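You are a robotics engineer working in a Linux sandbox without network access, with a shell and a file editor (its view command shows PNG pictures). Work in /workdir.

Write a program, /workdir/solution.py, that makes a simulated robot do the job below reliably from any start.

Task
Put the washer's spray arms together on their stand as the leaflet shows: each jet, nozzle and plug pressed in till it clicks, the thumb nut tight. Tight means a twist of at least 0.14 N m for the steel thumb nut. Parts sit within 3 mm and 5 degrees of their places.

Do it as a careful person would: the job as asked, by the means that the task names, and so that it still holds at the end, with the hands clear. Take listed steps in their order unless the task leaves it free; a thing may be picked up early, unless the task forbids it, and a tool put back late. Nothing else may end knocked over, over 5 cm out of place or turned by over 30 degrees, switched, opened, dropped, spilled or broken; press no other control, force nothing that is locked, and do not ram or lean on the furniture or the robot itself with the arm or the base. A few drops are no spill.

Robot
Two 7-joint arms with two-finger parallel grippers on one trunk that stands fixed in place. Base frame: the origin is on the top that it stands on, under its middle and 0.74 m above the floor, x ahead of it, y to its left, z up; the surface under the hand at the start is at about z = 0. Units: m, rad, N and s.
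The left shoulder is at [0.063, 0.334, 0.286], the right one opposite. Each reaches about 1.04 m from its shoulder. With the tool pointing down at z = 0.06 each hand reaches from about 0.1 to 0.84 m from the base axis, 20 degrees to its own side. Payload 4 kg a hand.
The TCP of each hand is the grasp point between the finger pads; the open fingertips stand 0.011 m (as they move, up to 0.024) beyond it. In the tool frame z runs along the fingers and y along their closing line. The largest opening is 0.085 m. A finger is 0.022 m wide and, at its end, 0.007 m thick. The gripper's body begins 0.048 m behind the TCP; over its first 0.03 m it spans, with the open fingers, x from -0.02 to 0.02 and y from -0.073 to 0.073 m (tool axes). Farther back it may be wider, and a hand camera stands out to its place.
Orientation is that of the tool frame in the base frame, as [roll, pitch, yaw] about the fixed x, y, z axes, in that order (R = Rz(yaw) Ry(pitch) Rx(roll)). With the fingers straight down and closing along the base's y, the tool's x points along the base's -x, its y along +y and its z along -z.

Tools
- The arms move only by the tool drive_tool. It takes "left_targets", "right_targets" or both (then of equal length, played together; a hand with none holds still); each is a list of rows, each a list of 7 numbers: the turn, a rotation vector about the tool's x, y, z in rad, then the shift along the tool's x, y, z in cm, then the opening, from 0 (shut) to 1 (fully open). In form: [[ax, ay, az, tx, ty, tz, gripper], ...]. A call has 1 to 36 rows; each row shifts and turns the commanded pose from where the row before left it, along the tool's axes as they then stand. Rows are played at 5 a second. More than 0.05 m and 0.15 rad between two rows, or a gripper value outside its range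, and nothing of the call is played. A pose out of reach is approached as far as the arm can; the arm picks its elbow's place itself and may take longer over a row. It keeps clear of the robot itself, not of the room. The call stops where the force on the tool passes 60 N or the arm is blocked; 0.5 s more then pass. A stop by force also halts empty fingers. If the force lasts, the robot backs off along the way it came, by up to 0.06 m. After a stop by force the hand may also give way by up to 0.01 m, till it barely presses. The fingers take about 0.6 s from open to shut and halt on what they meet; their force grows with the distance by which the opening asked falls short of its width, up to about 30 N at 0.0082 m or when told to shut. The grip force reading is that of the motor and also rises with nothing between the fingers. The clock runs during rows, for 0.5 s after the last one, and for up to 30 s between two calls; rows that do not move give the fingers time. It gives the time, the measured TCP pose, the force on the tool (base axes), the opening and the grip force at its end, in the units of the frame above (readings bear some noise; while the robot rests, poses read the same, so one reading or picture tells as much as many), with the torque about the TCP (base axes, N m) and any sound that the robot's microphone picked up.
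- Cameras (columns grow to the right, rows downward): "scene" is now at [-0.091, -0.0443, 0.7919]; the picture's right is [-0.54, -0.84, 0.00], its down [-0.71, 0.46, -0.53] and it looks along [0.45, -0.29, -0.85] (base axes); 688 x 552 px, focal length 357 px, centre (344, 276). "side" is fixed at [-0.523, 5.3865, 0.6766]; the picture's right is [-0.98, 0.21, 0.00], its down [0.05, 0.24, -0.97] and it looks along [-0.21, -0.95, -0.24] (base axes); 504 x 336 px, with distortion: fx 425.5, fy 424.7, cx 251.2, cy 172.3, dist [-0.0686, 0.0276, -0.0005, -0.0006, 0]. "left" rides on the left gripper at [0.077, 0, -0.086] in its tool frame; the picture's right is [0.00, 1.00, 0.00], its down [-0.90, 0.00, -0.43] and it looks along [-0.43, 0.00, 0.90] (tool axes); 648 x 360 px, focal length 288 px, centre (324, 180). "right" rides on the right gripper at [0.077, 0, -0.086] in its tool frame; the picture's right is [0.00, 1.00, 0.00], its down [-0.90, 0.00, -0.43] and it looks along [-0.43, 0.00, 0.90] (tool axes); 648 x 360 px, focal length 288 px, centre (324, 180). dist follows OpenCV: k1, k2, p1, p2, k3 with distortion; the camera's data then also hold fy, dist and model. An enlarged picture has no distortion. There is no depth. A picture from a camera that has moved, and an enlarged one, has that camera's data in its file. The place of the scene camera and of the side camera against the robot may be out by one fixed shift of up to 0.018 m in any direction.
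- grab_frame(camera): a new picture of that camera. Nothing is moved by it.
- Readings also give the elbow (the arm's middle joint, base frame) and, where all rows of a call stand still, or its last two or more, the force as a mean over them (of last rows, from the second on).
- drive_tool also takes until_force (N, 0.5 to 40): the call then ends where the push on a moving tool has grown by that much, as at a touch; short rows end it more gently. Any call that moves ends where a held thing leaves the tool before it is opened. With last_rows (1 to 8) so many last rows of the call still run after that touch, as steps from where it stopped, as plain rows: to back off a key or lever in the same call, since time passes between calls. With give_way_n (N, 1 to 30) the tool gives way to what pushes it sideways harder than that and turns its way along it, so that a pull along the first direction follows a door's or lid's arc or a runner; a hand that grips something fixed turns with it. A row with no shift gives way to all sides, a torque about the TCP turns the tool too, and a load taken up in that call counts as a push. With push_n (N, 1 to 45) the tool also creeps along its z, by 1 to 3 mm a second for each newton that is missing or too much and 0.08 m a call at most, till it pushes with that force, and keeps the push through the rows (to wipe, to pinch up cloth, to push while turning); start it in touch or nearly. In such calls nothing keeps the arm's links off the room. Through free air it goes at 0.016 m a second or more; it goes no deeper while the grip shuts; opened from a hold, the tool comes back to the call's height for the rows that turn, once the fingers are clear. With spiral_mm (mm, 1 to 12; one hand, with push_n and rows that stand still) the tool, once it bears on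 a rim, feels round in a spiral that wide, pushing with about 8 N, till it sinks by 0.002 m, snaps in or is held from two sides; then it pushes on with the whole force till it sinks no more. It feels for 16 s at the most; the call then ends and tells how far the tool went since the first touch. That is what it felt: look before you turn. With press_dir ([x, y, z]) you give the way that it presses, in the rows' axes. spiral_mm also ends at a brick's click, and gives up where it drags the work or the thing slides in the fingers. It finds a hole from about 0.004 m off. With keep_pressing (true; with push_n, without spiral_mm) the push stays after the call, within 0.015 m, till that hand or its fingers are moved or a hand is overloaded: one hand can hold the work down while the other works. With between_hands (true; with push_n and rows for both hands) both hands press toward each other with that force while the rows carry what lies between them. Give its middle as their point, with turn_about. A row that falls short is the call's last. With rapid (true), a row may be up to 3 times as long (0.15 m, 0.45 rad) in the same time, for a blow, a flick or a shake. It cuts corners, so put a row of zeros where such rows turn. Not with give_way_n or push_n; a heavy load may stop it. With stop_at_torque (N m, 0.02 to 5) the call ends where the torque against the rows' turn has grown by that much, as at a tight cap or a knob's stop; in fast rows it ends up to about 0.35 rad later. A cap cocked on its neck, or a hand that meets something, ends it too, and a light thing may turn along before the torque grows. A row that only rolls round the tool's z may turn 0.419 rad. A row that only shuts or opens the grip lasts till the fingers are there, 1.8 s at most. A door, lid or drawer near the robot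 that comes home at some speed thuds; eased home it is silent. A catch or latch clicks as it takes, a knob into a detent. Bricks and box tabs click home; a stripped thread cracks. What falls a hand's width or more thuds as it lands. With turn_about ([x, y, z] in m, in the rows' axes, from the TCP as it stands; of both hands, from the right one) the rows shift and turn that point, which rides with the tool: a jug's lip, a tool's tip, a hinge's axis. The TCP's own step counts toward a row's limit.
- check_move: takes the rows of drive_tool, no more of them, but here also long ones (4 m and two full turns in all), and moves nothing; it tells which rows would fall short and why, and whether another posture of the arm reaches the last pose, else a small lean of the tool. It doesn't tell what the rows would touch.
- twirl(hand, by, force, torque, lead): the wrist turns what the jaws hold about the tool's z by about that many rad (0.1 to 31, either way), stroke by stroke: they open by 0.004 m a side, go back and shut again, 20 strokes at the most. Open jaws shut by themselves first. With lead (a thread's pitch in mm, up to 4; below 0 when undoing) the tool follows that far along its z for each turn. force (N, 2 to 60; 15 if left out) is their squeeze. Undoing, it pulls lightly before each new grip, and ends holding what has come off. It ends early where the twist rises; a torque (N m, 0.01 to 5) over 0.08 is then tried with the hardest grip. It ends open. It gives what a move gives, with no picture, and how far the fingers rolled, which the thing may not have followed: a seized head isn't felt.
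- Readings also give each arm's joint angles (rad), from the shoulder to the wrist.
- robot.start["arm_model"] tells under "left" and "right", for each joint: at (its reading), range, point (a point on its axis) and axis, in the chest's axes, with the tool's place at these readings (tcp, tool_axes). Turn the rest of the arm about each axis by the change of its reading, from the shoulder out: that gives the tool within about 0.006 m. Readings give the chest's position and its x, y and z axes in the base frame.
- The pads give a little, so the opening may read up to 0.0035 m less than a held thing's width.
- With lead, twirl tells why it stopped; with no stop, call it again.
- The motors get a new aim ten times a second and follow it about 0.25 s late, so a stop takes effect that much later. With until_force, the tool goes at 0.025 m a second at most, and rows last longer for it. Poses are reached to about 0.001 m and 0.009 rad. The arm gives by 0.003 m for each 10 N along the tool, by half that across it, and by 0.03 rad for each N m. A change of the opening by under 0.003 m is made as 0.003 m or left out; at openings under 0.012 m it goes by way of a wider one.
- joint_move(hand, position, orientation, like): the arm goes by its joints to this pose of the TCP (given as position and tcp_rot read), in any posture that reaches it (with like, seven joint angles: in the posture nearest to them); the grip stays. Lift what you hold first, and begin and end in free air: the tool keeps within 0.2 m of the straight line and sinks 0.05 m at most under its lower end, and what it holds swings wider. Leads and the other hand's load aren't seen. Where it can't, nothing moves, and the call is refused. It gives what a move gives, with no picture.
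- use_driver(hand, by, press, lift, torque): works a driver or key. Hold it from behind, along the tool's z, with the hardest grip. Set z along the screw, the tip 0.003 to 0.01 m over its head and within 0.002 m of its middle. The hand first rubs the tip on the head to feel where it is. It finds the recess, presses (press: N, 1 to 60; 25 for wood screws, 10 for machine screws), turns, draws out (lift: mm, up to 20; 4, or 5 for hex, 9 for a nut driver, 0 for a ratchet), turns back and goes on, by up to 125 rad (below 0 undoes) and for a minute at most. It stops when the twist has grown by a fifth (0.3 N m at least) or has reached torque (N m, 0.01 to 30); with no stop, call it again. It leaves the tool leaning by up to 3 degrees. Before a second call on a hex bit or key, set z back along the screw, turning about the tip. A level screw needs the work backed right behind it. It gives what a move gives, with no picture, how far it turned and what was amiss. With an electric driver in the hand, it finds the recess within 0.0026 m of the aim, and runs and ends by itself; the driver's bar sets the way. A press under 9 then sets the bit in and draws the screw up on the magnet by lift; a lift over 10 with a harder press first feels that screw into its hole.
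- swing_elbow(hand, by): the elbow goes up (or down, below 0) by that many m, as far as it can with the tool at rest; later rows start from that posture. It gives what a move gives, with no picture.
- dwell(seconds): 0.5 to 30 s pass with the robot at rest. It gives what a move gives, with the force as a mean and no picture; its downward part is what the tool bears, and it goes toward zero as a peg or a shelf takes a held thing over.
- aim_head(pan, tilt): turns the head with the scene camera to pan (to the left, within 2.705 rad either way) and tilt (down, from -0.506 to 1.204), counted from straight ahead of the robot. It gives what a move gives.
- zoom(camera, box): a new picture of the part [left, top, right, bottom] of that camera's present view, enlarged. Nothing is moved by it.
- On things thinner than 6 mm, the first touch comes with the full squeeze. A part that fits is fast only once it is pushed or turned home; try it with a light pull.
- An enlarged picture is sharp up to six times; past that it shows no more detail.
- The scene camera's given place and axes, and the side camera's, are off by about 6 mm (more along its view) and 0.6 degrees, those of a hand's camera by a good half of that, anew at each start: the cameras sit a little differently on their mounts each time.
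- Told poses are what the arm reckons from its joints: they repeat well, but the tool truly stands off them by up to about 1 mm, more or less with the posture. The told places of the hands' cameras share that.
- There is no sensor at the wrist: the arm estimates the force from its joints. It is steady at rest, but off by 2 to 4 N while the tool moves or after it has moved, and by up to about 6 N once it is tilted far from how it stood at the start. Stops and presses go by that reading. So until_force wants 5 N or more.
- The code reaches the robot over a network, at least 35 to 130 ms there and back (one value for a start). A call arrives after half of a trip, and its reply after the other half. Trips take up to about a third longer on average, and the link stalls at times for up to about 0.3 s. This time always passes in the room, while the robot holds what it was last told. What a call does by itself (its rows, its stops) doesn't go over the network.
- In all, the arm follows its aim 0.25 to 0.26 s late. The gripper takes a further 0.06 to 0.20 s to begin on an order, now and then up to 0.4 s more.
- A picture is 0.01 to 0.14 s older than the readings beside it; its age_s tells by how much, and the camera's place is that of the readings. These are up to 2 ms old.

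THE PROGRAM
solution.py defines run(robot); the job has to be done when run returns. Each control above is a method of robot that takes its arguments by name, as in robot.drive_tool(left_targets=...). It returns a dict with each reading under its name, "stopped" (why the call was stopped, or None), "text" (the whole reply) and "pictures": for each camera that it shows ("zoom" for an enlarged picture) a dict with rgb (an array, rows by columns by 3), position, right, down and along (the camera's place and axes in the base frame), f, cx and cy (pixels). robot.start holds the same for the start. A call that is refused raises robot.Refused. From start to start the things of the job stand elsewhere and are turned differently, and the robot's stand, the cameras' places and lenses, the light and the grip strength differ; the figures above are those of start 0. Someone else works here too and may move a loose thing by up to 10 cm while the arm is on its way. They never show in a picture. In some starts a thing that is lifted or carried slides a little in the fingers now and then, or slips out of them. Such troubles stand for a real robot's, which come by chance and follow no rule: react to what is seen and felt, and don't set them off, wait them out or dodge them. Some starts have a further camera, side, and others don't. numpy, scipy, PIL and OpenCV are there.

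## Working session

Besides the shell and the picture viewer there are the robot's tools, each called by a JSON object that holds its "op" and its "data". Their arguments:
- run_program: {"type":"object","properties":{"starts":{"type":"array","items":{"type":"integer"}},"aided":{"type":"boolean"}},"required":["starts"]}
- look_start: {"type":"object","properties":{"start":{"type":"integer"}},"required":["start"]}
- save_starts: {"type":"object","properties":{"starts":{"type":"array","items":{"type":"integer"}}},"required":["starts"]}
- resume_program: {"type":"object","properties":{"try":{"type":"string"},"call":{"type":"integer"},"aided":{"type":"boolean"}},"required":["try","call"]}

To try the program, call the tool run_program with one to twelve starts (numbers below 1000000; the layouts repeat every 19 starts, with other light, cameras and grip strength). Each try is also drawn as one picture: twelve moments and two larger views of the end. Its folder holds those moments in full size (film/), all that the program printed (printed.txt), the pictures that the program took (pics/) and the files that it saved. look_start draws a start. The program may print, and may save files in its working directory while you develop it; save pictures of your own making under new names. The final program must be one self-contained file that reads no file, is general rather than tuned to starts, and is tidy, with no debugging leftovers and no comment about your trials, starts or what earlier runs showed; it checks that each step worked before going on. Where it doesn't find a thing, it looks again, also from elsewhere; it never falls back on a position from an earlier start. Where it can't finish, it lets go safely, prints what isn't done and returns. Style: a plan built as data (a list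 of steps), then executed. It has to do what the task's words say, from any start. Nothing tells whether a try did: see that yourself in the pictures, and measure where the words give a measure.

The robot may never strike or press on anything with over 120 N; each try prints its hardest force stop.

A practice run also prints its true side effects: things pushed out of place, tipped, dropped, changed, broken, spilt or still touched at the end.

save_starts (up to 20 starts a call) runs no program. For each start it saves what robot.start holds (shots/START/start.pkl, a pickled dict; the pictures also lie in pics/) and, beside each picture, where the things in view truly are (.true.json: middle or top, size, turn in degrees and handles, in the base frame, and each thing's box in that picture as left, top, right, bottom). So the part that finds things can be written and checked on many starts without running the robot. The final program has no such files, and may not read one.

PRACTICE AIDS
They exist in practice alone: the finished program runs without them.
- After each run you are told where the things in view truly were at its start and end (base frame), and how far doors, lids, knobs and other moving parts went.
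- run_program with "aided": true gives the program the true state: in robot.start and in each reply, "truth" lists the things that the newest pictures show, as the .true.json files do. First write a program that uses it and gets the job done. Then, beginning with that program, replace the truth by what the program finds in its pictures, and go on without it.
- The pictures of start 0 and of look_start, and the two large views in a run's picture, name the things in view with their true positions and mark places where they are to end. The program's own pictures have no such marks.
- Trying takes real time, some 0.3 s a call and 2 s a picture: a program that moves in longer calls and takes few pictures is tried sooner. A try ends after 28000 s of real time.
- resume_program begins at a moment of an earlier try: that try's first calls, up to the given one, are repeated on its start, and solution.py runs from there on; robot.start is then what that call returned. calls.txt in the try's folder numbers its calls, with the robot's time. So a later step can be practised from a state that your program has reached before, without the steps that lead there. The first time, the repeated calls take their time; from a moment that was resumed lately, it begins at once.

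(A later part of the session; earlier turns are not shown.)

```bash
cd /workdir && cat src/72_planner* src/74_gauges*
```

```text
# ---------------------------------------------------------------- choosing arms, grasps and poses

HOVER_GAP = 0.008
DROP = 0.012  # how high over the table a part may be let go
SWEEP_LEANS = (0.0, 0.15, -0.15, 0.4, -0.4, 0.6, -0.6, -0.72, 0.8, 1.0, 1.15)
ROUNDABOUT = 20.0  # the cost of a berth from which a part has to be moved once more

# The tool goes straight from `hover` to `pose` with the fingers at `opening`; from the hover its camera sees `watch`.
# It then takes the thing by a grasp, or else sweeps it along a way. The other hand has to bear on the point `brace`.
Move = namedtuple("Move", "cost arm pose hover opening watch thing grasp way brace", defaults=((), *[None] * 4))


def seat_hover(seat):
    """How high over its seat a part is held to be lined up."""
    return seat.kind.stem + HOVER_GAP if seat.kind.form == "peg" else SPINDLE_TOP + 0.02 - seat.pose.p[2]


def held_by(move):
    """The thing that a move takes, in the tool's frame; a sleeve's upper end is the one toward the hand."""
    kind, pose = move.thing.kind, move.pose.inverse() * move.grasp.lie
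    is_upside_down = kind is SLEEVE and pose.R[2, 2] > 0
    return Thing(kind, pose * Pose((0.0, 0.0, kind.height), about_y(math.pi)) if is_upside_down else pose)


def manner(move):
    """A key that is the same for all moves after which an arm holds a part alike."""
    held = held_by(move)
    return move.arm, *np.round(20 * held.axis), *np.round(500 * held.pose.p)


class Planner:
    """Ranks the moves that are possible on the bench as it is known now, with the other arm at home or on post."""

    def __init__(self, bench, arms, shunned, extra=()):
        self.bench, self.shunned, self.extra = bench, shunned, list(extra)
        self.arms = [arm for arm in arms if arm.is_calibrated and arm.post is None]
        self.feet = [arm.foot for arm in arms]
        self.obstacles = {arm: arm.obstacles(arm.other.resting_body(), extra) for arm in arms}
        self.seat_costs = {}

    def journey(self, arm, pose):
        distance, angle = arm.pose.apart(pose)
        return 0.6 * min(distance, 0.3) + 0.25 * min(angle, 0.6) + 0.05 * angle + 0.4 * (not arm.other.is_parked)

    def strain(self, move, obstacles=None):
        """What a move costs by its nearness to things and to the joints' ends; None if it cannot be made."""
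        arm, (for_hand, for_links) = move.arm, obstacles or self.obstacles[move.arm]
        ease = arm.ease(move.pose, for_links)
        if ease < 0.06 or hand_gap(move.pose, move.opening, for_hand) < 0.0003:
            return None
        ease, gap = min(ease, arm.ease(move.hover, for_links)), 0.005
        if ease < 0.06 or len(move.watch) and for_hand.hide(move.hover.out(arm.mount.p), move.watch).any():
            return None
        lifted = move.pose.shifted(0.005 * unit(move.hover.p - move.pose.p))
        for pose in [lifted] + straight(lifted, move.hover, 0.012):
            gap = min(gap, hand_gap(pose, move.opening, for_hand))
            if gap < 0.0003:
                return None
        failures = sum(one.arm is arm and one.pose.is_near(move.pose, 0.02, 0.1) for one in self.shunned)
        return 3 * max(0.0, 0.4 - ease) + 200 * (0.005 - gap) + 1.5 * failures if failures < 3 else None

    def ranked(self, moves, strain=None):
        """The possible ones of the moves, the cheapest first; each is examined only when it may be next."""
        waiting = []
        for number, move in enumerate(sorted(moves, key=lambda move: move.cost)):
            while waiting and waiting[0][0] <= move.cost:
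                yield heapq.heappop(waiting)[-1]
            extra = (strain or self.strain)(move)
            if extra is not None:
                heapq.heappush(waiting, (move.cost + extra, number, move._replace(cost=move.cost + extra)))
        yield from (entry[-1] for entry in sorted(waiting))

    def best(self, moves, strain=None):
        return next((move for move in self.ranked(moves, strain)
                     if move.brace is None or move.arm.other.post or any(self.bracings(move))), None)

    # fitting

    def brace(self, seat):
        """Where the light rinse arm has to be held down, if a push on the seat would tip it over its saddle."""
        outward, saddle = (seat.pose.p - self.bench.stand.p) * LEVEL, SADDLES[1][0] / 1000
        if seat.kind is NOZZLE and np.linalg.norm(outward) > saddle:
            return seat.pose.p - outward - saddle * unit(outward)
        return None

    def seatings(self, arm, held, width, seat, from_here=True):
        """Moves that bring a held part to its seat. A peg that is already in the hand may go in a little aslant."""
        kind, tool, tip = seat.kind, held.pose.inverse(), Pose(-seat.kind.stem * UP)
        if held.axis[2] > (-0.98 if kind is NUT else -0.5):
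            return
        turns = (0.0, math.pi) if kind.form == "bar" else YAWS - yaw_and_lean(tool)[0] - seat.pose.yaw
        slants = (0.0, 0.07, -0.07) if kind.form == "peg" and from_here else (0.0,)
        watch = seat.pose.out([0.004 * heading(a) + 0.0015 * UP for a in YAWS[::6]]) if kind.form == "peg" else ()
        for angle, slant in itertools.product(turns, slants):
            goal = seat.pose * flat_pose(0, 0, angle) * tip * Pose(R=turn(slant * tool.R[:, 1])) * tip.inverse()
            pose, short = placing(held, width, goal.raised(0.25 * kind.stem), seat.pose.p[2])
            if short < (0.75 * kind.stem - 0.003 if kind.form == "peg" else 0.004):
                hover = (goal * tool).raised(seat_hover(seat))
                cost = self.journey(arm, hover) + 30 * abs(slant) if from_here else 0.0
                yield Move(cost, arm, pose, hover, width + 0.007, watch, brace=self.brace(seat))

    def seat_cost(self, move, seat):
        """What it costs to fit a part that was taken by this move; None if that cannot be done."""
        key = manner(move)
        if key not in self.seat_costs:
            best = self.best(self.seatings(move.arm, held_by(move), move.grasp.width, seat, from_here=False))
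            self.seat_costs[key] = best and best.cost
        return self.seat_costs[key]

    def touches(self, arms, point):
        """Moves that set the shut fingers just over a point."""
        for arm, yaw, lean in itertools.product(arms, YAWS, (0.0, 0.35, -0.35, 0.7, -0.7)):
            axes = tool_axes(yaw, lean)
            tip = (-np.sign(lean) * (PAD_HALF_WIDTH - 0.001), 0.0, fingertip(0.0))
            pose = Pose(point + 0.002 * UP - axes @ tip, axes)
            hover = pose.raised(0.024)
            yield Move(self.journey(arm, hover) + 1.5 * abs(lean), arm, pose, hover, 0.0)

    def presses(self, peg, seat):
        """Moves that set the shut fingers on the head of a peg that stands in its hole."""
        top = peg.pose.out((0.0, 0.0, peg.kind.height))
        return [move._replace(watch=[top + 0.002 * UP], brace=self.brace(seat)) for move in self.touches(self.arms, top)]

    def bracings(self, move):
        """The moves by which the other hand can bear on the work during a move, the cheapest first."""
        worker = [solid for pose in (move.hover, move.pose) for solid in move.arm.body(pose, move.opening)]
        obstacles = move.arm.other.obstacles(moved(worker, Pose(), 0.015), self.extra)
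        return self.ranked(self.touches([move.arm.other], move.brace), lambda touch: self.strain(touch, obstacles))

    def turnings(self, seat):
        """Moves that set the open fingers round the nut."""
        width = 2 * seat.kind.radius
        for arm, yaw in itertools.product(self.arms, YAWS):
            pose = Pose(seat.pose.p, tool_axes(yaw)).raised(0.004 + fingertip(width))
            yield Move(self.journey(arm, pose), arm, pose, pose.raised(0.036), width + 0.014)

    def viewings(self, seat):
        """Moves from which a camera shows a seat on the spindle."""
        for arm, yaw, lean in itertools.product(self.arms, YAWS, (-0.2, -0.4)):
            pose = Pose(seat.pose.p, tool_axes(yaw, lean)).at_height(SPINDLE_TOP + 0.04)
            watch = [seat.middle + (seat.kind.radius + 0.003) * heading(yaw)]
            yield Move(self.journey(arm, pose), arm, pose, pose, arm.opening, watch)

    # taking and laying down

    def picks(self, thing, source=all_grasps, from_here=True):
        """Moves that take a thing by the grasps of a source."""
        watch = [(*thing.middle[:2], thing.points[:, 2].max() + 0.001)]
        rise = 0.09 if thing.kind.form == "bar" else 0.035
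        level = self.bench.level_under(thing)
        for grasp in source(thing, level if thing.foot < level + 0.004 else thing.foot):
            hovers = [(0.0, grasp.pose.raised(rise))]
            if grasp.pose.R[2, 2] > -0.95:
                hovers.append((0.3, grasp.pose.shifted(-(rise + 0.01) * grasp.pose.R[:, 2])))
            for arm, (slanted, hover), (narrow, gap) in itertools.product(self.arms, hovers, ((0.0, 0.012), (0.3, 0.007))):
                cost = grasp.cost + slanted + narrow + (self.journey(arm, hover) if from_here else 0.0)
                yield Move(cost, arm, grasp.pose, hover, grasp.width + gap, watch, thing, grasp)

    def direct_pick(self, things, seat, from_here=True):
        """The best move that takes one of the things in such a way that it can be fitted at once."""
        def strain(move):
            costs = [self.seat_cost(move, seat)]
            costs += [self.strain(move)] if costs[0] is not None else []
            return None if None in costs else sum(costs)

        return self.best([move for thing in things for move in self.picks(thing, fitting_grasps, from_here)], strain)

    def berths(self, seat, origin):
        """Free places on the table, each with the cost of going by it, where a part lies well to be fitted."""
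        bench, kind, goal = self.bench, seat.kind, seat.pose.p
        solids = Solids(bench.solids() + self.extra + self.feet)
        spots = bench.stand.out(Chart(WORK_AREA[0] + 0.1, WORK_AREA[1] - 0.1, 0.04).points(0.0).reshape(-1, 3))
        spots = spots[solids.distances(spots).min(0) > 0.045]
        detours = np.linalg.norm(spots - origin, axis=1) + 1.3 * np.linalg.norm(spots - goal, axis=1)
        found = []
        for index in np.argsort(detours):
            for angle in YAWS[::2] if kind.form != "washer" else (0.0,):
                lying = resting(kind, spots[index], heading(angle), 0.0)
                thing = Thing(kind, lying if kind.form == "peg" else flat_pose(*spots[index, :2], angle))
                if solids.clearance(thing.points) > 0.025 and bench.holds(thing.points, 0.05).all():
                    pick = self.direct_pick([thing], seat, from_here=False)
                    found.append(((pick.cost if pick else ROUNDABOUT) + 2 * detours[index], thing))
            if sum(cost < ROUNDABOUT for cost, _ in found) > (25 if kind.form == "washer" else 90):
                break
        return found

    def shut_in(self, kind):
        """The loose parts of a kind that lie too close to the extra solids to be taken with ease."""
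        near = [thing for thing in self.bench.of_kind(kind) if Solids(self.extra).clearance(thing.points, 0, 0.1) < 0.1]
        picks = [self.best(self.picks(thing, from_here=False)) for thing in near]
        return [thing for thing, pick in zip(near, picks) if pick is None or pick.cost > 0.8]

    def layings(self, arm, held, width, berths, start, drop=DROP):
        """Moves that lay a held part down at one of the berths, letting go no more than `drop` over it."""
        for cost, berth in berths:
            if held.kind.form == "washer":
                goals = [berth.pose * flat_pose(0, 0, angle) for angle in YAWS[::3]]
            else:
                goals = rolled(held, berth.pose) if berth.is_lying else [berth.pose]
            for goal in goals:
                pose, short = placing(held, width, goal.raised(0.0003), 0.0)
                if short < drop:
                    yield Move(cost + 0.15 * start.apart(pose)[1] + 600 * short, arm, pose, pose.raised(0.03),
                               width + 0.01, (), Thing(held.kind, goal))

    def shifting_pick(self, things, berths, source=all_grasps):
        """The best move that takes one of the things in such a way that it can be laid down at a berth; where that
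        can be, right down and at a berth from which it can be fitted."""
        ranked = self.ranked(move for thing in things for move in self.picks(thing, source))
        handy = [berth for berth in berths if berth[0] < ROUNDABOUT]
        for moves, usable, drop in zip(itertools.tee(ranked, 3), (handy, handy, berths), (0.003, DROP, DROP)):
            tried = set()
            for move in moves:
                if manner(move) not in tried:
                    if self.best(self.layings(move.arm, held_by(move), move.grasp.width, usable, move.pose, drop)):
                        return move
                    tried.add(manner(move))
        return None

    def free_ways(self, thing):
        """The ways along which a thing, which this planner does not know of, may be pushed to where it can be taken."""
        solids = Solids(self.bench.solids() + self.extra + self.feet)
        body = thing.points[thing.points[:, 2] > thing.foot + 0.003]
        least = min(0.0, solids.clearance(body) - 0.001)
        for angle in YAWS[::2]:
            for length in np.arange(0.015, 0.15, 0.015):
                after = Thing(thing.kind, thing.pose.shifted(length * heading(angle)))
                if solids.clearance(body + length * heading(angle)) < least or not self.bench.holds(after.middle):
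                    break
                if length > 0.025 and solids.clearance(after.points + 0.01 * UP) > 0.008:
                    if any(self.strain(move) is not None for move in self.picks(after, from_here=False)):
                        yield (length + 0.015) * heading(angle)
                        break

    def sweeps(self, thing, ways):
        """Moves that set the shut fingers behind a thing, to push it along one of the ways; best with a flat side."""
        level, top, fingers = self.bench.level_under(thing), thing.points[:, 2].max(), hand_balls(0)[0][0]
        middle = (thing.points.min(0) + thing.points.max(0)) / 2
        for yaw, lean in itertools.product(YAWS, SWEEP_LEANS):
            over = pinch(middle, level + 0.002, yaw, lean, 0.0)
            tips = over.out(fingers)
            tips = tips[tips[:, 2] < top + 0.002]
            for way, aside in itertools.product(ways, (0.0, 0.007, -0.007)):
                along, across = unit(way), cross(UP, unit(way))
                foremost = tips[tips @ along > (tips @ along).max() - 0.003].mean(0)
                pose = over.shifted(((thing.points @ along).min() - (tips @ along).max() - 0.004) * along
                                    + ((middle - foremost) @ across + aside) * across)
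                skew = abs(math.sin(2 * (yaw - math.atan2(way[1], way[0]))))
                cost = 20 * np.linalg.norm(way) + abs(lean) + 50 * abs(aside) + 2 * skew
                for arm, hover in itertools.product(self.arms, (pose.raised(0.035), pose.shifted(-0.045 * pose.R[:, 2]))):
                    yield Move(cost + self.journey(arm, hover), arm, pose, hover, 0.0, [(*middle[:2], top + 0.001)],
                               thing, way=way)

    def freeing_sweep(self, thing):
        """The best move that pushes a thing which no grasp reaches to where one does."""
        with self.bench.without(thing):
            others = Planner(self.bench, self.arms, self.shunned, self.extra)
            ways = list(others.free_ways(thing))

        def strain(move):
            end, (for_hand, for_links) = move.pose.shifted(move.way), others.obstacles[move.arm]
            is_free = all(hand_gap(pose, 0.0, for_hand) > 0.0005 for pose in straight(move.pose, end, 0.008))
            return self.strain(move) if is_free and move.arm.ease(end, for_links) > 0.06 else None

        return self.best(self.sweeps(thing, ways), strain)

    def way_out(self, things, berths):
        """The best move that gets one of the things out of a tight spot: a pick, or else a sweep."""
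        small = [thing for thing in things if thing.kind.form != "bar"]
        return (self.shifting_pick(things, berths) or self.shifting_pick(small, berths, tight_grasps)
                or next(filter(None, map(self.freeing_sweep, small)), None))
# ---------------------------------------------------------------- measuring at the stand

TOPPLED = 0.72


def measure_hold(arm, view, screen=()):
    """How the held part truly lies between the fingers: about as it was taken, or else swivelled far from that."""
    held, shape = arm.held, arm.held.kind.shape
    screen = finger_solids(arm.width) + palm_solids(arm.width) + moved(screen, arm.pose.inverse())
    own = view.seen_from(arm.pose, Solids(screen))
    skew, size_doubt = (0.05, 0.04) if held.kind.form == "peg" else (0.01, 0.01)
    twists = freedom((0.0012, 0.0004, 0.0012), (skew, 0.1, skew))
    sight_axes = axis_pose(held.middle, (held.middle - own.eye.p) * (1.0, 0.0, 1.0)).R
    reach = (0.006, 0.0, 0.0 if held.kind.form == "peg" else 0.006)

    def search(pitches, rolls, prior):
        poses = [swivelled(held, arm.width, pitch, roll).pose for pitch in pitches for roll in rolls]
        starts = [held.pose] + scan(shape, poses, [own], reach, 0.0008, axes=sight_axes, count=3)
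        return best_fit(shape, starts, [own], twists, None, (12, 8, 5, 3, 2), prior, size_doubt)

    near = search(np.linspace(-0.09, 0.09, 7) if held.kind.form == "bar" else np.linspace(-0.4, 0.4, 9), [0.0], held.pose)
    if near.support > 0.55:
        return near
    rolls = np.linspace(-0.2, 0.2, 5) if held.kind.form == "peg" else [0.0]
    far = search(np.linspace(-0.8, 0.8, 41 if held.kind.form == "bar" else 17), rolls, None)
    return far if far.support > max(near.support + 0.12, 0.5) else near


def measure_seat(bench, view, seat):
    """Where a view shows a seat: by the arm that has the hole, or by the stand and what sits on its spindle."""
    if seat.kind.form == "peg":
        last = max(number for number, thing in enumerate(bench.fitted) if thing.kind.form == "bar")
        marks = bench.fitted[last:]
        twists = freedom((0.001, 0.001, 0.0007), (0.003, 0.003, 0.01))
    else:
        marks = [thing for thing in bench.fitted if thing.kind.form == "washer"][-1:]
        twists = freedom((0.0015, 0.0015, 0.0007), (0.002, 0.002, 0.005))
    frame = Pose(seat.pose.p)
    shapes = [thing.kind.shape.at(frame.inverse() * thing.pose) for thing in marks]
    others = solids_of(thing for thing in bench.fitted + bench.loose if thing not in marks)
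    if seat.kind.form == "peg":
        others += moved(STAND.solids, bench.stand)
    else:
        shapes.append(STAND.at(frame.inverse() * bench.stand))
    shape, screen = sum(shapes[1:], shapes[0]), Solids(others)
    starts = [frame] + scan(shape, [frame], [view], (0.004, 0.004, 0.0), 0.0008, screen, count=2)
    result = best_fit(shape, starts, [view], twists, screen, prior=frame)
    return result._replace(pose=result.pose * frame.inverse() * seat.pose)


def measure_hole(bench, view, peg, shown):
    """Where a view shows the rim of a hole that is about at a pose, with a held peg near it."""
    rim = bore(0, 0, 0, HOLE_RADII[peg.kind is NOZZLE], 0.0004)
    small = solids_of(thing for thing in [peg] + bench.fitted + bench.loose if thing.kind.form != "bar")
    screen = Solids(moved(STAND.solids, bench.stand) + [solid._replace(half=solid.half + 0.0008) for solid in small])
    starts = [shown] + scan(rim, [shown], [view], (0.004, 0.004, 0.0), 0.0004, screen, count=5)
    return best_fit(rim, starts, [view], freedom((0.002, 0.002, 0.0)), screen, (4, 3, 2), shown, 0.02)


def measure_seated(bench, view, seat, most):
    """A part on its spindle or in its hole, no more than `most` over its seat; the seat; and the height between."""
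    covered = copy.copy(view)
    covered.screen = Solids(view.screen.members + seat.solids() + moved(seat.solids(), Pose(most * UP / 2)))
    shown = measure_seat(bench, covered, seat).pose
    screen = Solids(moved(STAND.solids, bench.stand) + solids_of(bench.fitted + bench.loose))
    starts = scan(seat.kind.shape, [shown.raised(most / 2)], [view], (0, 0, most / 2 + 0.001), 0.0006, screen, count=3)
    result = best_fit(seat.kind.shape, starts, [view], freedom((0.0004, 0.0004, 0.002), (0.03, 0.03, 0.01)), screen)
    ends = [(side * seat.kind.half_length * (seat.kind.form == "bar"), 0.0, 0.0) for side in (1, -1)]
    return result, shown, float(shown.into(result.pose.out(ends))[:, 2].max())


def measure_toppled(view, seat):
    """A peg that has keeled over in the mouth of its hole."""
    lift = seat.kind.radius * math.sin(TOPPLED)
    leaning = Pose((0.001 + lift * math.tan(TOPPLED), 0.0, lift), about_y(TOPPLED))
    starts = scan(seat.kind.shape, [seat.pose * flat_pose(0, 0, yaw) * leaning for yaw in YAWS], [view],
                  (0.003, 0.003, 0.0), 0.0008, count=4)
    return best_fit(seat.kind.shape, starts, [view], freedom((0.001, 0.001, 0.0005), (0.1, 0.1, 0.1)))
```

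```bash
cd /workdir && sed -n 1,260p src/80_fitter*
```

```text
# ---------------------------------------------------------------- handling the parts

TOUCH, PRESS, HOLD_DOWN = 8.0, 26.0, 5.0
CATCH = 2000.0  # what a peg's catch resists with, in N for each m of depth
NUT_TORQUE, NUT_PITCH = 0.25, 1.25
HOME = 0.0035  # how high over its seat a picture may show a part that is home


class Fitter:
    """Takes parts, lays them down, and fits them."""

    def __init__(self, bench, arms, scout):
        self.bench, self.arms, self.scout = bench, arms, scout
        self.shunned = []
        self.placed = None
        self.clicks_before = self.misses = 0
        self.has_searched = False

    def planner(self, extra=()):
        return Planner(self.bench, self.arms, self.shunned, list(extra) + solids_of(filter(None, [self.placed])))

    @property
    def holder(self):
        return next((arm for arm in self.arms if arm.held), None)

    def arrive(self, move, opening):
        """Go to a move's hover; a move to which there is no way is shunned from then on."""
        arrived = move.arm.travel(move.hover, opening, solids_of(filter(None, [self.placed])))
        arrived = arrived and (move.brace is None or self.hold_down(move)) and move.arm.can_slide(move.pose)
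        if not arrived:
            self.shunned += [move] * 3
        return arrived

    def approach(self, move, opening=None):
        move.arm.take_turn()
        return self.arrive(move, opening)

    def reach(self, choose, what):
        """Go to the hover of the best move to which there is a way."""
        for _ in range(8):
            move = choose()
            if move is None:
                break
            if self.approach(move, None if move.arm.held else move.opening):
                return move
        raise Setback(f"there is no way to {what}")

    def hold_down(self, move):
        """Have the other hand bear on the work for a move whose arm is at its hover. Tells whether it does."""
        helper = move.arm.other
        if helper.post:
            return True
        touches = itertools.islice(self.planner().bracings(move), 5)
        touch = next((touch for touch in touches if self.arrive(touch, 0.0)), None)
        if touch is None:
            return False
        helper.post = touch.pose
        helper.move([touch.pose.raised(0.004), touch.pose.raised(0.002)])
        for sunk, load in helper.bear_down(touch.pose.into(move.brace), lambda gone, load: np.zeros(3), 0.0):
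            if load > HOLD_DOWN or sunk > 0.009:
                break
        if load <= HOLD_DOWN:
            raise Setback("the spray arm is not felt where it is to be held down")
        return True

    def let_up(self):
        """Lift the hand that holds the work down."""
        for arm in self.arms:
            if arm.post:
                above, arm.post = arm.post.raised(0.024), None
                arm.slide(above, 0.015)

    # taking and laying down

    def fetch(self, choose, what):
        """Go to the part that `choose` names, look at it closely, and take it once the picture bears it out;
        one that is partly hidden from close by counts as borne out once a second look round has shown it there."""
        bench, fresh, refound, looker = self.bench, [], [], None
        for _ in range(10):
            move = choose()
            if move is None:
                break
            arm, thing, before = move.arm, move.thing, list(bench.loose)
            is_confirmed = thing in fresh and arm is looker and arm.pose.is_near(move.hover, 0.02, 0.45)
            if not self.approach(move, move.opening):
                continue
            if not is_confirmed:
                self.scout.take_in([arm.look_at(thing.points, 0.03)], None if thing in refound else thing)
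            elif move.grasp:
                return self.grip(move)
            else:
                self.sweep(move)
            fresh, looker = [one for one in bench.loose if one not in before] + refound, arm
            count = sum(one.kind is thing.kind for one in before)
            if len(bench.of_kind(thing.kind)) < count:
                self.scout.search(thing.kind, count, thing.middle)
                refound = [one for one in bench.loose if np.linalg.norm(one.middle - thing.middle) < 0.005]
                self.shunned += [move] * len(refound)
        raise Setback(f"there is no way to take {what}")

    def sweep(self, move):
        arm = move.arm
        if arm.feel(move.pose, TOUCH) > 0.004:
            self.give_up(move, f"the fingers met something by the {move.thing.kind.name}")
        self.bench.loose.remove(move.thing)
        arm.feel(move.pose.shifted(move.way), TOUCH)
        arm.slide(move.pose, 0.015)
        arm.slide(move.hover)

    def grip(self, move):
        arm, name = move.arm, move.thing.kind.name
        if arm.feel(move.pose, TOUCH) > 0.004:
            self.give_up(move, f"the fingers met something by the {name}")
        arm.set_grip(0.0)
        if not -0.0045 < arm.width - move.grasp.width < 0.003:
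            arm.set_grip(move.opening)
            self.give_up(move, f"the fingers did not close on the {name}")
        arm.held, arm.opening, self.has_searched = held_by(move), move.grasp.width, False
        self.bench.loose.remove(move.thing)
        arm.lift(0.03 * unit(move.hover.p - move.pose.p))
        return arm

    def give_up(self, move, reason):
        self.shunned.append(move)
        move.arm.slide(move.hover)
        raise Setback(reason)

    def lay_down(self, arm, berths):
        """Lay the held part down at a berth; a little aslant, if it has so swivelled that there is no other way."""
        def choose():
            planner, holds = self.planner(), (swivelled(arm.held, arm.opening, pitch) for pitch in (0.0, 0.3, -0.3))
            moves = (planner.best(planner.layings(arm, held, arm.opening, berths, arm.pose)) for held in holds)
            return next(filter(None, moves), None)

        move = self.reach(choose, f"lay down the {arm.held.kind.name}")
        arm.feel(move.pose, TOUCH)
        arm.held = None
        self.bench.loose.append(move.thing)
        arm.set_grip(move.opening)
        arm.slide(move.hover)

    def take(self, seat):
        """Get a part for a seat into a hand that can fit it; by way of the table where it lies awkwardly.
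        One that has fallen on a spray arm comes first."""
        bench, kind = self.bench, seat.kind

        @functools.lru_cache(maxsize=1)
        def berths():
            return self.planner().berths(seat, self.holder.pose.p if self.holder else bench.of_kind(kind)[0].middle)

        def best_for(things):
            planner = self.planner()
            direct = planner.direct_pick(things, seat)
            least = min((cost for cost in planner.seat_costs.values() if cost is not None), default=0.0)
            if not things or direct and direct.cost < least + (4.0 if kind.form == "bar" else 2.6):
                return direct
            return (planner.shifting_pick(things, berths()) or direct) if direct else planner.way_out(things, berths())

        def choose():
            on_stand = [thing for thing in bench.of_kind(kind) if thing.foot > FLANGE_TOP]
            return best_for(on_stand) or best_for(bench.of_kind(kind))

        for _ in range(4):
            if not self.has_searched and choose() is None:
                self.has_searched = True
                self.scout.search(kind, len(bench.of_kind(kind)) + 1)
            if not bench.of_kind(kind):
                raise Setback(f"no {kind.name} is to be seen")
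            arm, planner = self.fetch(choose, f"the {kind.name}"), self.planner()
            if planner.best(planner.seatings(arm, arm.held, arm.opening, seat)):
                return arm
            self.lay_down(arm, berths())
        raise Setback(f"the {kind.name} cannot be held so that it fits")

    # fitting

    def sight(self, arm, seat):
        """Take a picture of the held part and its seat, and note how the part lies in the fingers.
        Gives the view and the seat's pose in it, which is None unless both showed well."""
        mouth = seat.pose.p + UP * (0.0 if seat.kind.form == "peg" else seat_hover(seat) - 0.04)
        view = arm.look_at(np.vstack([arm.pose.out(arm.held.points), mouth]), 0.009)
        hold = measure_hold(arm, view)
        if hold.support > 0.3:
            arm.held = Thing(seat.kind, hold.pose)
        view.screen = arm.screen()
        shown = measure_seat(self.bench, view, seat)
        if seat.kind.form == "peg":
            rim = measure_hole(self.bench, view, Thing(seat.kind, arm.pose * arm.held.pose), shown.pose)
            shown = rim if rim.support > 0.7 and rim.seen > 0.12 else shown
        return view, shown.pose if hold.support > 0.3 and shown.support > 0.25 else None

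    def line_up(self, arm, seat):
        """Bring the held part over its seat, till a picture of both shows it there. Gives the move that is left."""
        kind, error, shown = seat.kind, Pose(), None
        for _ in range(8):
            planner = self.planner()
            move = planner.best(planner.seatings(arm, arm.held, arm.opening, seat))
            if move is None:
                break
            move = move._replace(pose=error * move.pose, hover=error * move.hover)
            is_lined_up = shown and arm.pose.is_near(move.hover, 0.002, 0.02 if kind.form == "bar" else 0.05)
            if not self.approach(move):
                continue
            if is_lined_up:
                return move
            shown = self.sight(arm, seat)[1]
            if shown:
                turned = about_z(wrap(shown.yaw - seat.pose.yaw) * (kind.form == "bar"))
                error = Pose(shown.p, turned) * Pose(-seat.pose.p)
            else:
                self.shunned.append(move)
        raise Setback(f"the {kind.name} could not be lined up")

    def push_course(self, seat, depth, straighten=0.0):
        """Where the head of a peg that is `depth` in its hole has to go sideways under a push: onto the hole's axis,
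        and outward as the wash arm tips over its saddle."""
        outward = (seat.pose.p - self.bench.stand.p) * LEVEL
        distance, _, saddle_height = np.array(SADDLES[0][:3]) / 1000
        lever, height = np.linalg.norm(outward) - distance - SADDLE_HALF, seat.pose.p[2] + 0.019 - saddle_height

        def course(gone, load):
            dip = gone - max(min(load / CATCH, 0.7 * seat.kind.stem) - depth, 0.0) - 0.0004
            tilt = np.clip(dip / lever, 0.0, 0.09) if lever > 0.015 else 0.0
            return straighten * min(load / 6, 1.0) + tilt * height * unit(outward)

        return course

    def sound(self, arm, seat):
        """With the held peg's tip resting on the spray arm, a picture leaves no doubt about its distance.
        Gives the tool's pose that has the tip in the hole's mouth, or None."""
        with arm.under_load():
            view, shown = self.sight(arm, seat)
            tool = arm.pose
        if shown is None:
            return None
        tip = (tool * arm.held.pose).out((0.0, 0.0, -seat.kind.stem))
        on_arm = view.on_plane(view.pixels(tip), shown.p[2])
        arm.held = Thing(seat.kind, arm.held.pose.shifted(tool.R.T @ (on_arm - tip)))
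        return tool.shifted(shown.p - on_arm) if np.linalg.norm(shown.p - on_arm) < 0.008 else None

    def insert(self, arm, move, seat):
        """Set the held peg down on its hole's rim to find the way in, and push it in till it sticks.
        Gives its height over the seat, or None."""
        kind, gap = seat.kind, 0.0015
        mouth = move.hover.shifted(0.0035 * unit(move.hover.R[:, 1] * LEVEL) - HOVER_GAP * UP)
        for attempt in range(4):
            arm.move([arm.pose.at_height(mouth.p[2] + gap + 0.002), mouth.raised(gap + 0.002), mouth.raised(gap)])
            for sunk, load in arm.bear_down(arm.held.middle, self.push_course(seat, 0.0), 0.0):
                is_on_rim = load > 3.5 and sunk - gap < (0.0005 if attempt else 0.004)
                if is_on_rim or load > 11.5 or sunk - gap > 0.009 or self.clicks > self.clicks_before:
                    break
            if not is_on_rim:
                depth = self.depth_in_hole(arm, sunk - gap)
                return kind.stem - min(depth, load / CATCH) if depth > 0.002 else None
            mouth = self.sound(arm, seat)
            if mouth is None:
                break
        return None

    def depth_in_hole(self, arm, sunk):
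```

```bash
cd /workdir && sed -n 261,500p src/80_fitter*; cat src/90_plan*
```

```text
        """How deep the held peg is in, from how far the tool has sunk and how far it has given way in the fingers."""
        held = arm.held
        with arm.under_load():
            hold = measure_hold(arm, arm.look_at(arm.pose.out(held.points), 0.009), solids_of(self.bench.fitted))
        if hold.support < 0.5:
            return sunk
        arm.held, tip = Thing(held.kind, hold.pose), -held.kind.stem * UP
        is_upright = (arm.pose * hold.pose).R[2, 2] > 0.935
        return (sunk - arm.pose.R[2] @ (hold.pose.out(tip) - held.pose.out(tip))) * is_upright

    def thread(self, arm, move, seat):
        """Lower the held part on the spindle, till it is so low that it may be let go. Gives its height, or None."""
        kind = seat.kind
        for offset in (0.0, 0.0016, -0.0016):
            aside = offset * heading(yaw_and_lean(move.pose)[0])
            arm.slide(arm.pose.at_height(move.hover.p[2] - 0.012))
            arm.slide(move.hover.shifted(aside - 0.015 * UP))
            for _ in range(1 if kind is NUT else 2):
                arm.feel(move.pose.shifted(aside * (kind is NUT)), TOUCH, 0.002 if kind is NUT else 0.005)
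                height = seat_hover(seat) + arm.measured().p[2] + arm.drift[2] - move.hover.p[2]
                if height < (0.0065 if kind.form == "bar" else 0.0098 if kind is NUT else 0.0115):
                    return height
        return None

    def put(self, arm, seat):
        """Leave the held part in its hole or on the spindle."""
        kind, self.clicks_before = seat.kind, self.clicks
        move = self.line_up(arm, seat)
        height = (self.insert if kind.form == "peg" else self.thread)(arm, move, seat)
        if height is None:
            arm.slide(arm.pose.at_height(move.hover.p[2]))
            self.shunned.append(move)
            raise Setback(f"the {kind.name} does not go in")
        self.placed, arm.held = Thing(kind, seat.pose.raised(max(height, 0.0))), None
        arm.set_grip(move.opening)
        arm.slide(arm.pose.at_height(move.hover.p[2] + 0.012 * (kind.form == "peg")))

    def gauge(self, arm, seat):
        """Look at the placed part; gives its pose as it shows, the seat's, and how high it stands over its seat.
        It counts as lost once it has not shown from three sides."""
        kind = seat.kind
        most = kind.stem + 0.002 if kind.form == "peg" else 0.016
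        view = arm.look_at(np.vstack([seat.points, seat.points + most * UP]), 0.018)
        result, shown, height = measure_seated(self.bench, view, seat, most)
        if result.support * min(1.0, result.seen / 0.3) > 0.35:
            self.placed, self.misses = Thing(kind, seat.pose.raised(max(height, 0.0))), 0
            return result.pose, shown, height
        toppled = kind.form == "peg" and measure_toppled(view, seat)
        if toppled and toppled.support > 0.45:
            self.pull_out(Thing(kind, toppled.pose), seat)
            raise Setback(f"the {kind.name} has keeled over")
        self.shun_view(arm)
        self.misses += 1
        if self.misses == 3:
            self.placed, self.misses, self.shunned = None, 0, []
            self.let_up()
            self.scout.search(kind, len(self.bench.of_kind(kind)) + 1, seat.pose.p)
        raise Setback(f"the {kind.name} does not show in its place")

    def shun_view(self, arm):
        """See to it that the next look is taken from another side."""
        self.shunned += [Move(0.0, arm, Pose(arm.pose.p, about_z(angle) @ arm.pose.R).raised(-0.015), None, 0.0)
                         for angle in np.linspace(-0.5, 0.5, 7)]

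    def pull_out(self, thing, seat):
        """Take back a part that sits askew in its hole or on the spindle; till it is held, it counts as placed."""
        placed, self.placed = self.placed, None
        self.bench.loose.append(thing)
        try:
            berths = self.planner().berths(seat, seat.pose.p)
            self.grip(self.reach(lambda: self.planner().shifting_pick([thing], berths), f"take out the {seat.kind.name}"))
        finally:
            if thing in self.bench.loose:
                self.bench.loose.remove(thing)
                self.placed = placed

    def press(self, seat):
        """Press the placed peg with the shut fingers till it clicks; where it binds, rock it under the load.
        Tells whether it has clicked and feels home."""
        def choose():
            planner = self.planner()
            return planner.best(planner.presses(self.placed, seat))

        move, crown = self.reach(choose, f"press the {seat.kind.name}"), (0.0, 0.0, seat.kind.height)
        arm, planned, has_clicked = move.arm, self.placed.pose.out(crown), self.clicks > self.clicks_before
        peg, shown, height = self.gauge(arm, seat)
        straighten = np.clip((shown.p - peg.out(crown)) * LEVEL, -0.002, 0.002)
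        touch = move.pose.shifted(peg.out(crown) - planned).raised(-0.002)
        arm.move([touch.raised(0.005), touch.raised(0.003)])
        course = self.push_course(seat, seat.kind.stem - height, straighten)
        tip = move.pose.into(planned + 0.002 * UP)
        for sunk, load in arm.bear_down(tip, course, 0.6):
            is_done = load > 7 if has_clicked else self.clicks > self.clicks_before
            if is_done or load > PRESS or sunk > height + 0.013:
                break
        pressed = arm.pose
        for radius in (0.0015, 0.003, 0.0045):
            if self.clicks == self.clicks_before and load > PRESS:
                arm.move([pressed.shifted(radius * heading(angle)) for angle in YAWS[::2]] + [pressed])
        felt = arm.measured().out(tip)[2] + arm.drift[2] - shown.out(crown)[2]
        arm.slide(touch.raised(0.026), 0.015)
        return self.clicks > self.clicks_before and felt < 0.0025

    def twirl(self, arm, place, by):
        """Turn the nut for some strokes, with the tool set upright at a place."""
        arm.slide(Pose(place, tool_axes(yaw_and_lean(arm.pose)[0])), 0.015)
        reply = arm.call("twirl", hand=arm.side, by=by, force=20.0, torque=NUT_TORQUE * (1 if by > 0 else 3),
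                         lead=math.copysign(NUT_PITCH, by))
        arm.resume()
        arm.grip = arm.opening = arm.width
        return reply

    def tighten(self, seat):
        """Turn the placed nut till it goes no further under the torque. Tells whether it is then home."""
        move = self.reach(lambda: self.planner().best(self.planner().turnings(seat)), "turn the thumb nut")
        arm, is_tight = move.arm, False
        place = move.pose.p + (self.gauge(arm, seat)[1].p - seat.pose.p) * LEVEL
        for _ in range(8):
            reply = self.twirl(arm, place, 31.0)
            is_tight = "torque asked" in (reply["stopped"] or "") and reply.get("fingers rolled", 0.0) < 1.5
            if is_tight:
                break
        arm.slide(arm.pose.at_height(move.hover.p[2]))
        if self.gauge(arm, seat)[-1] < HOME:
            return is_tight
        self.undo(arm, place, seat)
        return False

    def undo(self, arm, place, seat):
        """Turn back a nut that has stuck on its way down, and take it off."""
        for _ in range(4):
            self.twirl(arm, place + 0.004 * UP, -31.0)
            if arm.width < 2 * NUT.radius + 0.003:
                self.placed, arm.grip = None, 0.0
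                arm.held = Thing(NUT, Pose((0.0, 0.0, fingertip(arm.width)), TOOL_DOWN))
                break
        arm.slide(arm.pose.at_height(place[2] + 0.04), 0.015)

    def check(self, seat, arm):
        """Tell from a slanting view whether the placed part is home on the spindle. It is taken back once it has
        shown too high from three sides."""
        def choose():
            planner = self.planner()
            return planner.best(planner.viewings(seat))

        for _ in range(3):
            if arm is None or unit(arm.pose.out(arm.mount.p) - seat.middle)[2] > 0.95:
                arm = self.reach(choose, f"see the {seat.kind.name}").arm
            pose, _, height = self.gauge(arm, seat)
            if height < HOME:
                return True
            self.shun_view(arm)
            arm = None
        self.pull_out(Thing(seat.kind, pose), seat)
        return False

    @property
    def clicks(self):
        return sum(arm.clicks for arm in self.arms)

    def fit_part(self, seat):
        kind, arm = seat.kind, None
        self.recover(seat, is_due=True)
        try:
            if self.placed is None:
                arm = self.take(seat)
                self.put(arm, seat)
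            is_home = self.press(seat) if kind.form == "peg" else self.tighten(seat) if kind is NUT else self.check(seat, arm)
        finally:
            self.let_up()
        if not is_home:
            raise Setback(f"the {kind.name} is not home")
        self.placed, self.shunned = None, []
        self.bench.fitted.append(seat)

    def recover(self, seat, is_due=False):
        """Empty the hands after a setback. A part that was due and was lost by its seat may have dropped onto it."""
        arm = self.holder
        if arm is None:
            return
        part = Thing(arm.held.kind, arm.pose * arm.held.pose)
        arm.set_grip(0.0)
        if arm.width > 0.003:
            is_on_spindle = np.linalg.norm((part.pose.p - self.bench.stand.p) * LEVEL) < 0.012
            arm.slide(arm.pose.raised(max(0.015, (SPINDLE_TOP + 0.02 - part.foot) * is_on_spindle)), 0.015)
            self.lay_down(arm, self.planner().berths(Thing(part.kind, seat.pose), part.middle))
            return
        print(f"the {part.kind.name} has slipped from the fingers")
        arm.held, arm.opening = None, 0.0
        if is_due and np.linalg.norm((part.pose.p - seat.pose.p) * LEVEL) < 0.012:
            self.placed = seat
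        else:
            self.scout.search(part.kind, len(self.bench.of_kind(part.kind)) + 1, part.middle)

    def let_go(self, seat):
        """Empty the hands for good: at a berth, or else on whatever lies below."""
        try:
            self.recover(seat)
        except Setback:
            arm = self.holder
            if arm is not None:
                arm.feel(arm.pose.at_height(0.0), TOUCH)
                arm.held = None
                arm.set_grip(arm.opening + 0.01)
                arm.slide(arm.pose.raised(0.04))

    def free(self, seat, future):
        """Move away the parts for a seat that the solids yet to come would shut in."""
        def shut_in():
            return self.planner(future).shut_in(seat.kind)

        self.recover(seat)
        for _ in self.bench.of_kind(seat.kind):
            if shut_in():
                berths = self.planner(future).berths(seat, shut_in()[0].middle)
                arm = self.fetch(lambda: self.planner().way_out(shut_in(), berths), f"the {seat.kind.name}")
                self.lay_down(arm, berths)
# ---------------------------------------------------------------- the job

# A part, and its seat in the stand's frame: x, y and z in mm, and its turn.
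Place = namedtuple("Place", "kind x y z yaw", defaults=(0.0,))

LEAFLET_ORDER = [
    Place(RING, 0, 0, 24),
    Place(WASH_ARM, 0, 0, 34, math.pi / 2),
    *[Place(kind, 0, side * y, 52) for kind, y in ((BLUE_JET, 55), (BLUE_JET, 90), (ORANGE_JET, 122), (PLUG, 154))
      for side in (1, -1)],
    Place(SLEEVE, 0, 0, 58),
    Place(RINSE_ARM, 0, 0, 80),
    *[Place(NOZZLE, side * x, 0, 96) for x in (58, 106) for side in (1, -1)],
    Place(BUSH, 0, 0, 96),
    Place(NUT, 0, 0, 104),
]

# Where a hand stands to look for the stand: x, z, and its turn toward the other hand.
LOOKOUTS = ((0.3, 0.44, 0.0), (0.27, 0.47, 0.4), (0.35, 0.47, 0.2))


class Job:
    """The things that a step of the plan can do. Each raises a Setback if it has not worked."""

    def __init__(self, robot):
        self.robot, readings = robot, dict(robot.start)
        self.arms = [Arm(robot, side, readings) for side in ("left", "right")]
        for arm, other in zip(self.arms, self.arms[::-1]):
            arm.other = other
        self.has_head_view = "head pan, tilt" in readings
        self.lookouts = itertools.cycle([(arm, Pose((x, arm.pose.p[1], z), tool_axes(sense * inward)))
                                         for x, z, inward in LOOKOUTS for arm, sense in zip(self.arms, (-1, 1))])
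        self.scout = self.fitter = self.seat = None
        self.seats = {}

    def next_overview(self):
        """First the view of the head's camera, if there is a head; then those of the hands, from high up."""
        if self.has_head_view:
            self.has_head_view, picture = False, self.robot.start["pictures"]["scene"]
            screen = Solids([solid for arm in self.arms for solid in arm.body() + [arm.foot]])
            return View(picture, told_pose(picture), screen)
        arm, lookout = next(self.lookouts)
        if arm.bench:
            arm.travel(lookout)
        else:
            arm.slide(lookout)
        return arm.look((0.0, 0.0, *FRAME))

    def find_stand(self):
        bench = find_bench(self.next_overview())
        if bench is None:
            raise Setback("the stand does not show in this view")
        for arm in self.arms:
            arm.take_bench(bench)
        self.scout = Scout(bench, self.arms)
        if not self.scout.place_stand():
            raise Setback("the hands' cameras do not show the stand")
        self.fitter = Fitter(bench, self.arms, self.scout)
        for place in LEAFLET_ORDER:
            pose = flat_pose(place.x / 1000, place.y / 1000, place.yaw, place.z / 1000)
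            self.seats[place] = Thing(place.kind, bench.stand * pose)

    def find_parts(self):
        self.scout.survey([place.kind for place in LEAFLET_ORDER])
        self.scout.calibrate()

    def make_room(self, kind):
        seats = list(self.seats.values())
        last = max(number for number, seat in enumerate(seats) if seat.kind is kind)
        self.seat = seats[last]
        self.fitter.free(self.seat, solids_of(seats[:last]))

    def fit(self, place):
        self.seat = self.seats[place]
        self.fitter.fit_part(self.seat)

    def withdraw(self):
        if self.fitter is None:
            return
        self.fitter.let_go(self.seat)
        for arm in sorted(self.arms, key=lambda arm: arm.pose.p[2]):
            if not (arm.park() or arm.travel(arm.pose.at_height(0.3))):
                raise Setback(f"the {arm.side} arm finds no way out of the work")


Step = namedtuple("Step", "what action arguments attempts is_needed", defaults=((), 4, True))

PLAN = [
    Step("find the stand", Job.find_stand, attempts=8),
    Step("find the parts", Job.find_parts),
    *[Step(f"keep the {kind.name} within reach", Job.make_room, (kind,), is_needed=False) for kind in KINDS[3:]],
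    *[Step(f"fit the {place.kind.name}", Job.fit, (place,), attempts=12) for place in LEAFLET_ORDER],
]
LAST_STEP = Step("take the hands away", Job.withdraw)


def carry_out(job, step):
    """Try a step till it works. Tells whether it did."""
    for _ in range(step.attempts):
        try:
            step.action(job, *step.arguments)
            return True
        except Setback as setback:
            print(f"{step.what}: {setback}")
    return False


def run(robot):
    job, undone = Job(robot), list(PLAN)
    while undone and (carry_out(job, undone[0]) or not undone[0].is_needed):
        undone.pop(0)
    if not carry_out(job, LAST_STEP):
        undone.append(LAST_STEP)
    print("Not done: " + "; ".join(step.what for step in undone) if undone else "The spray arms are put together.")
```

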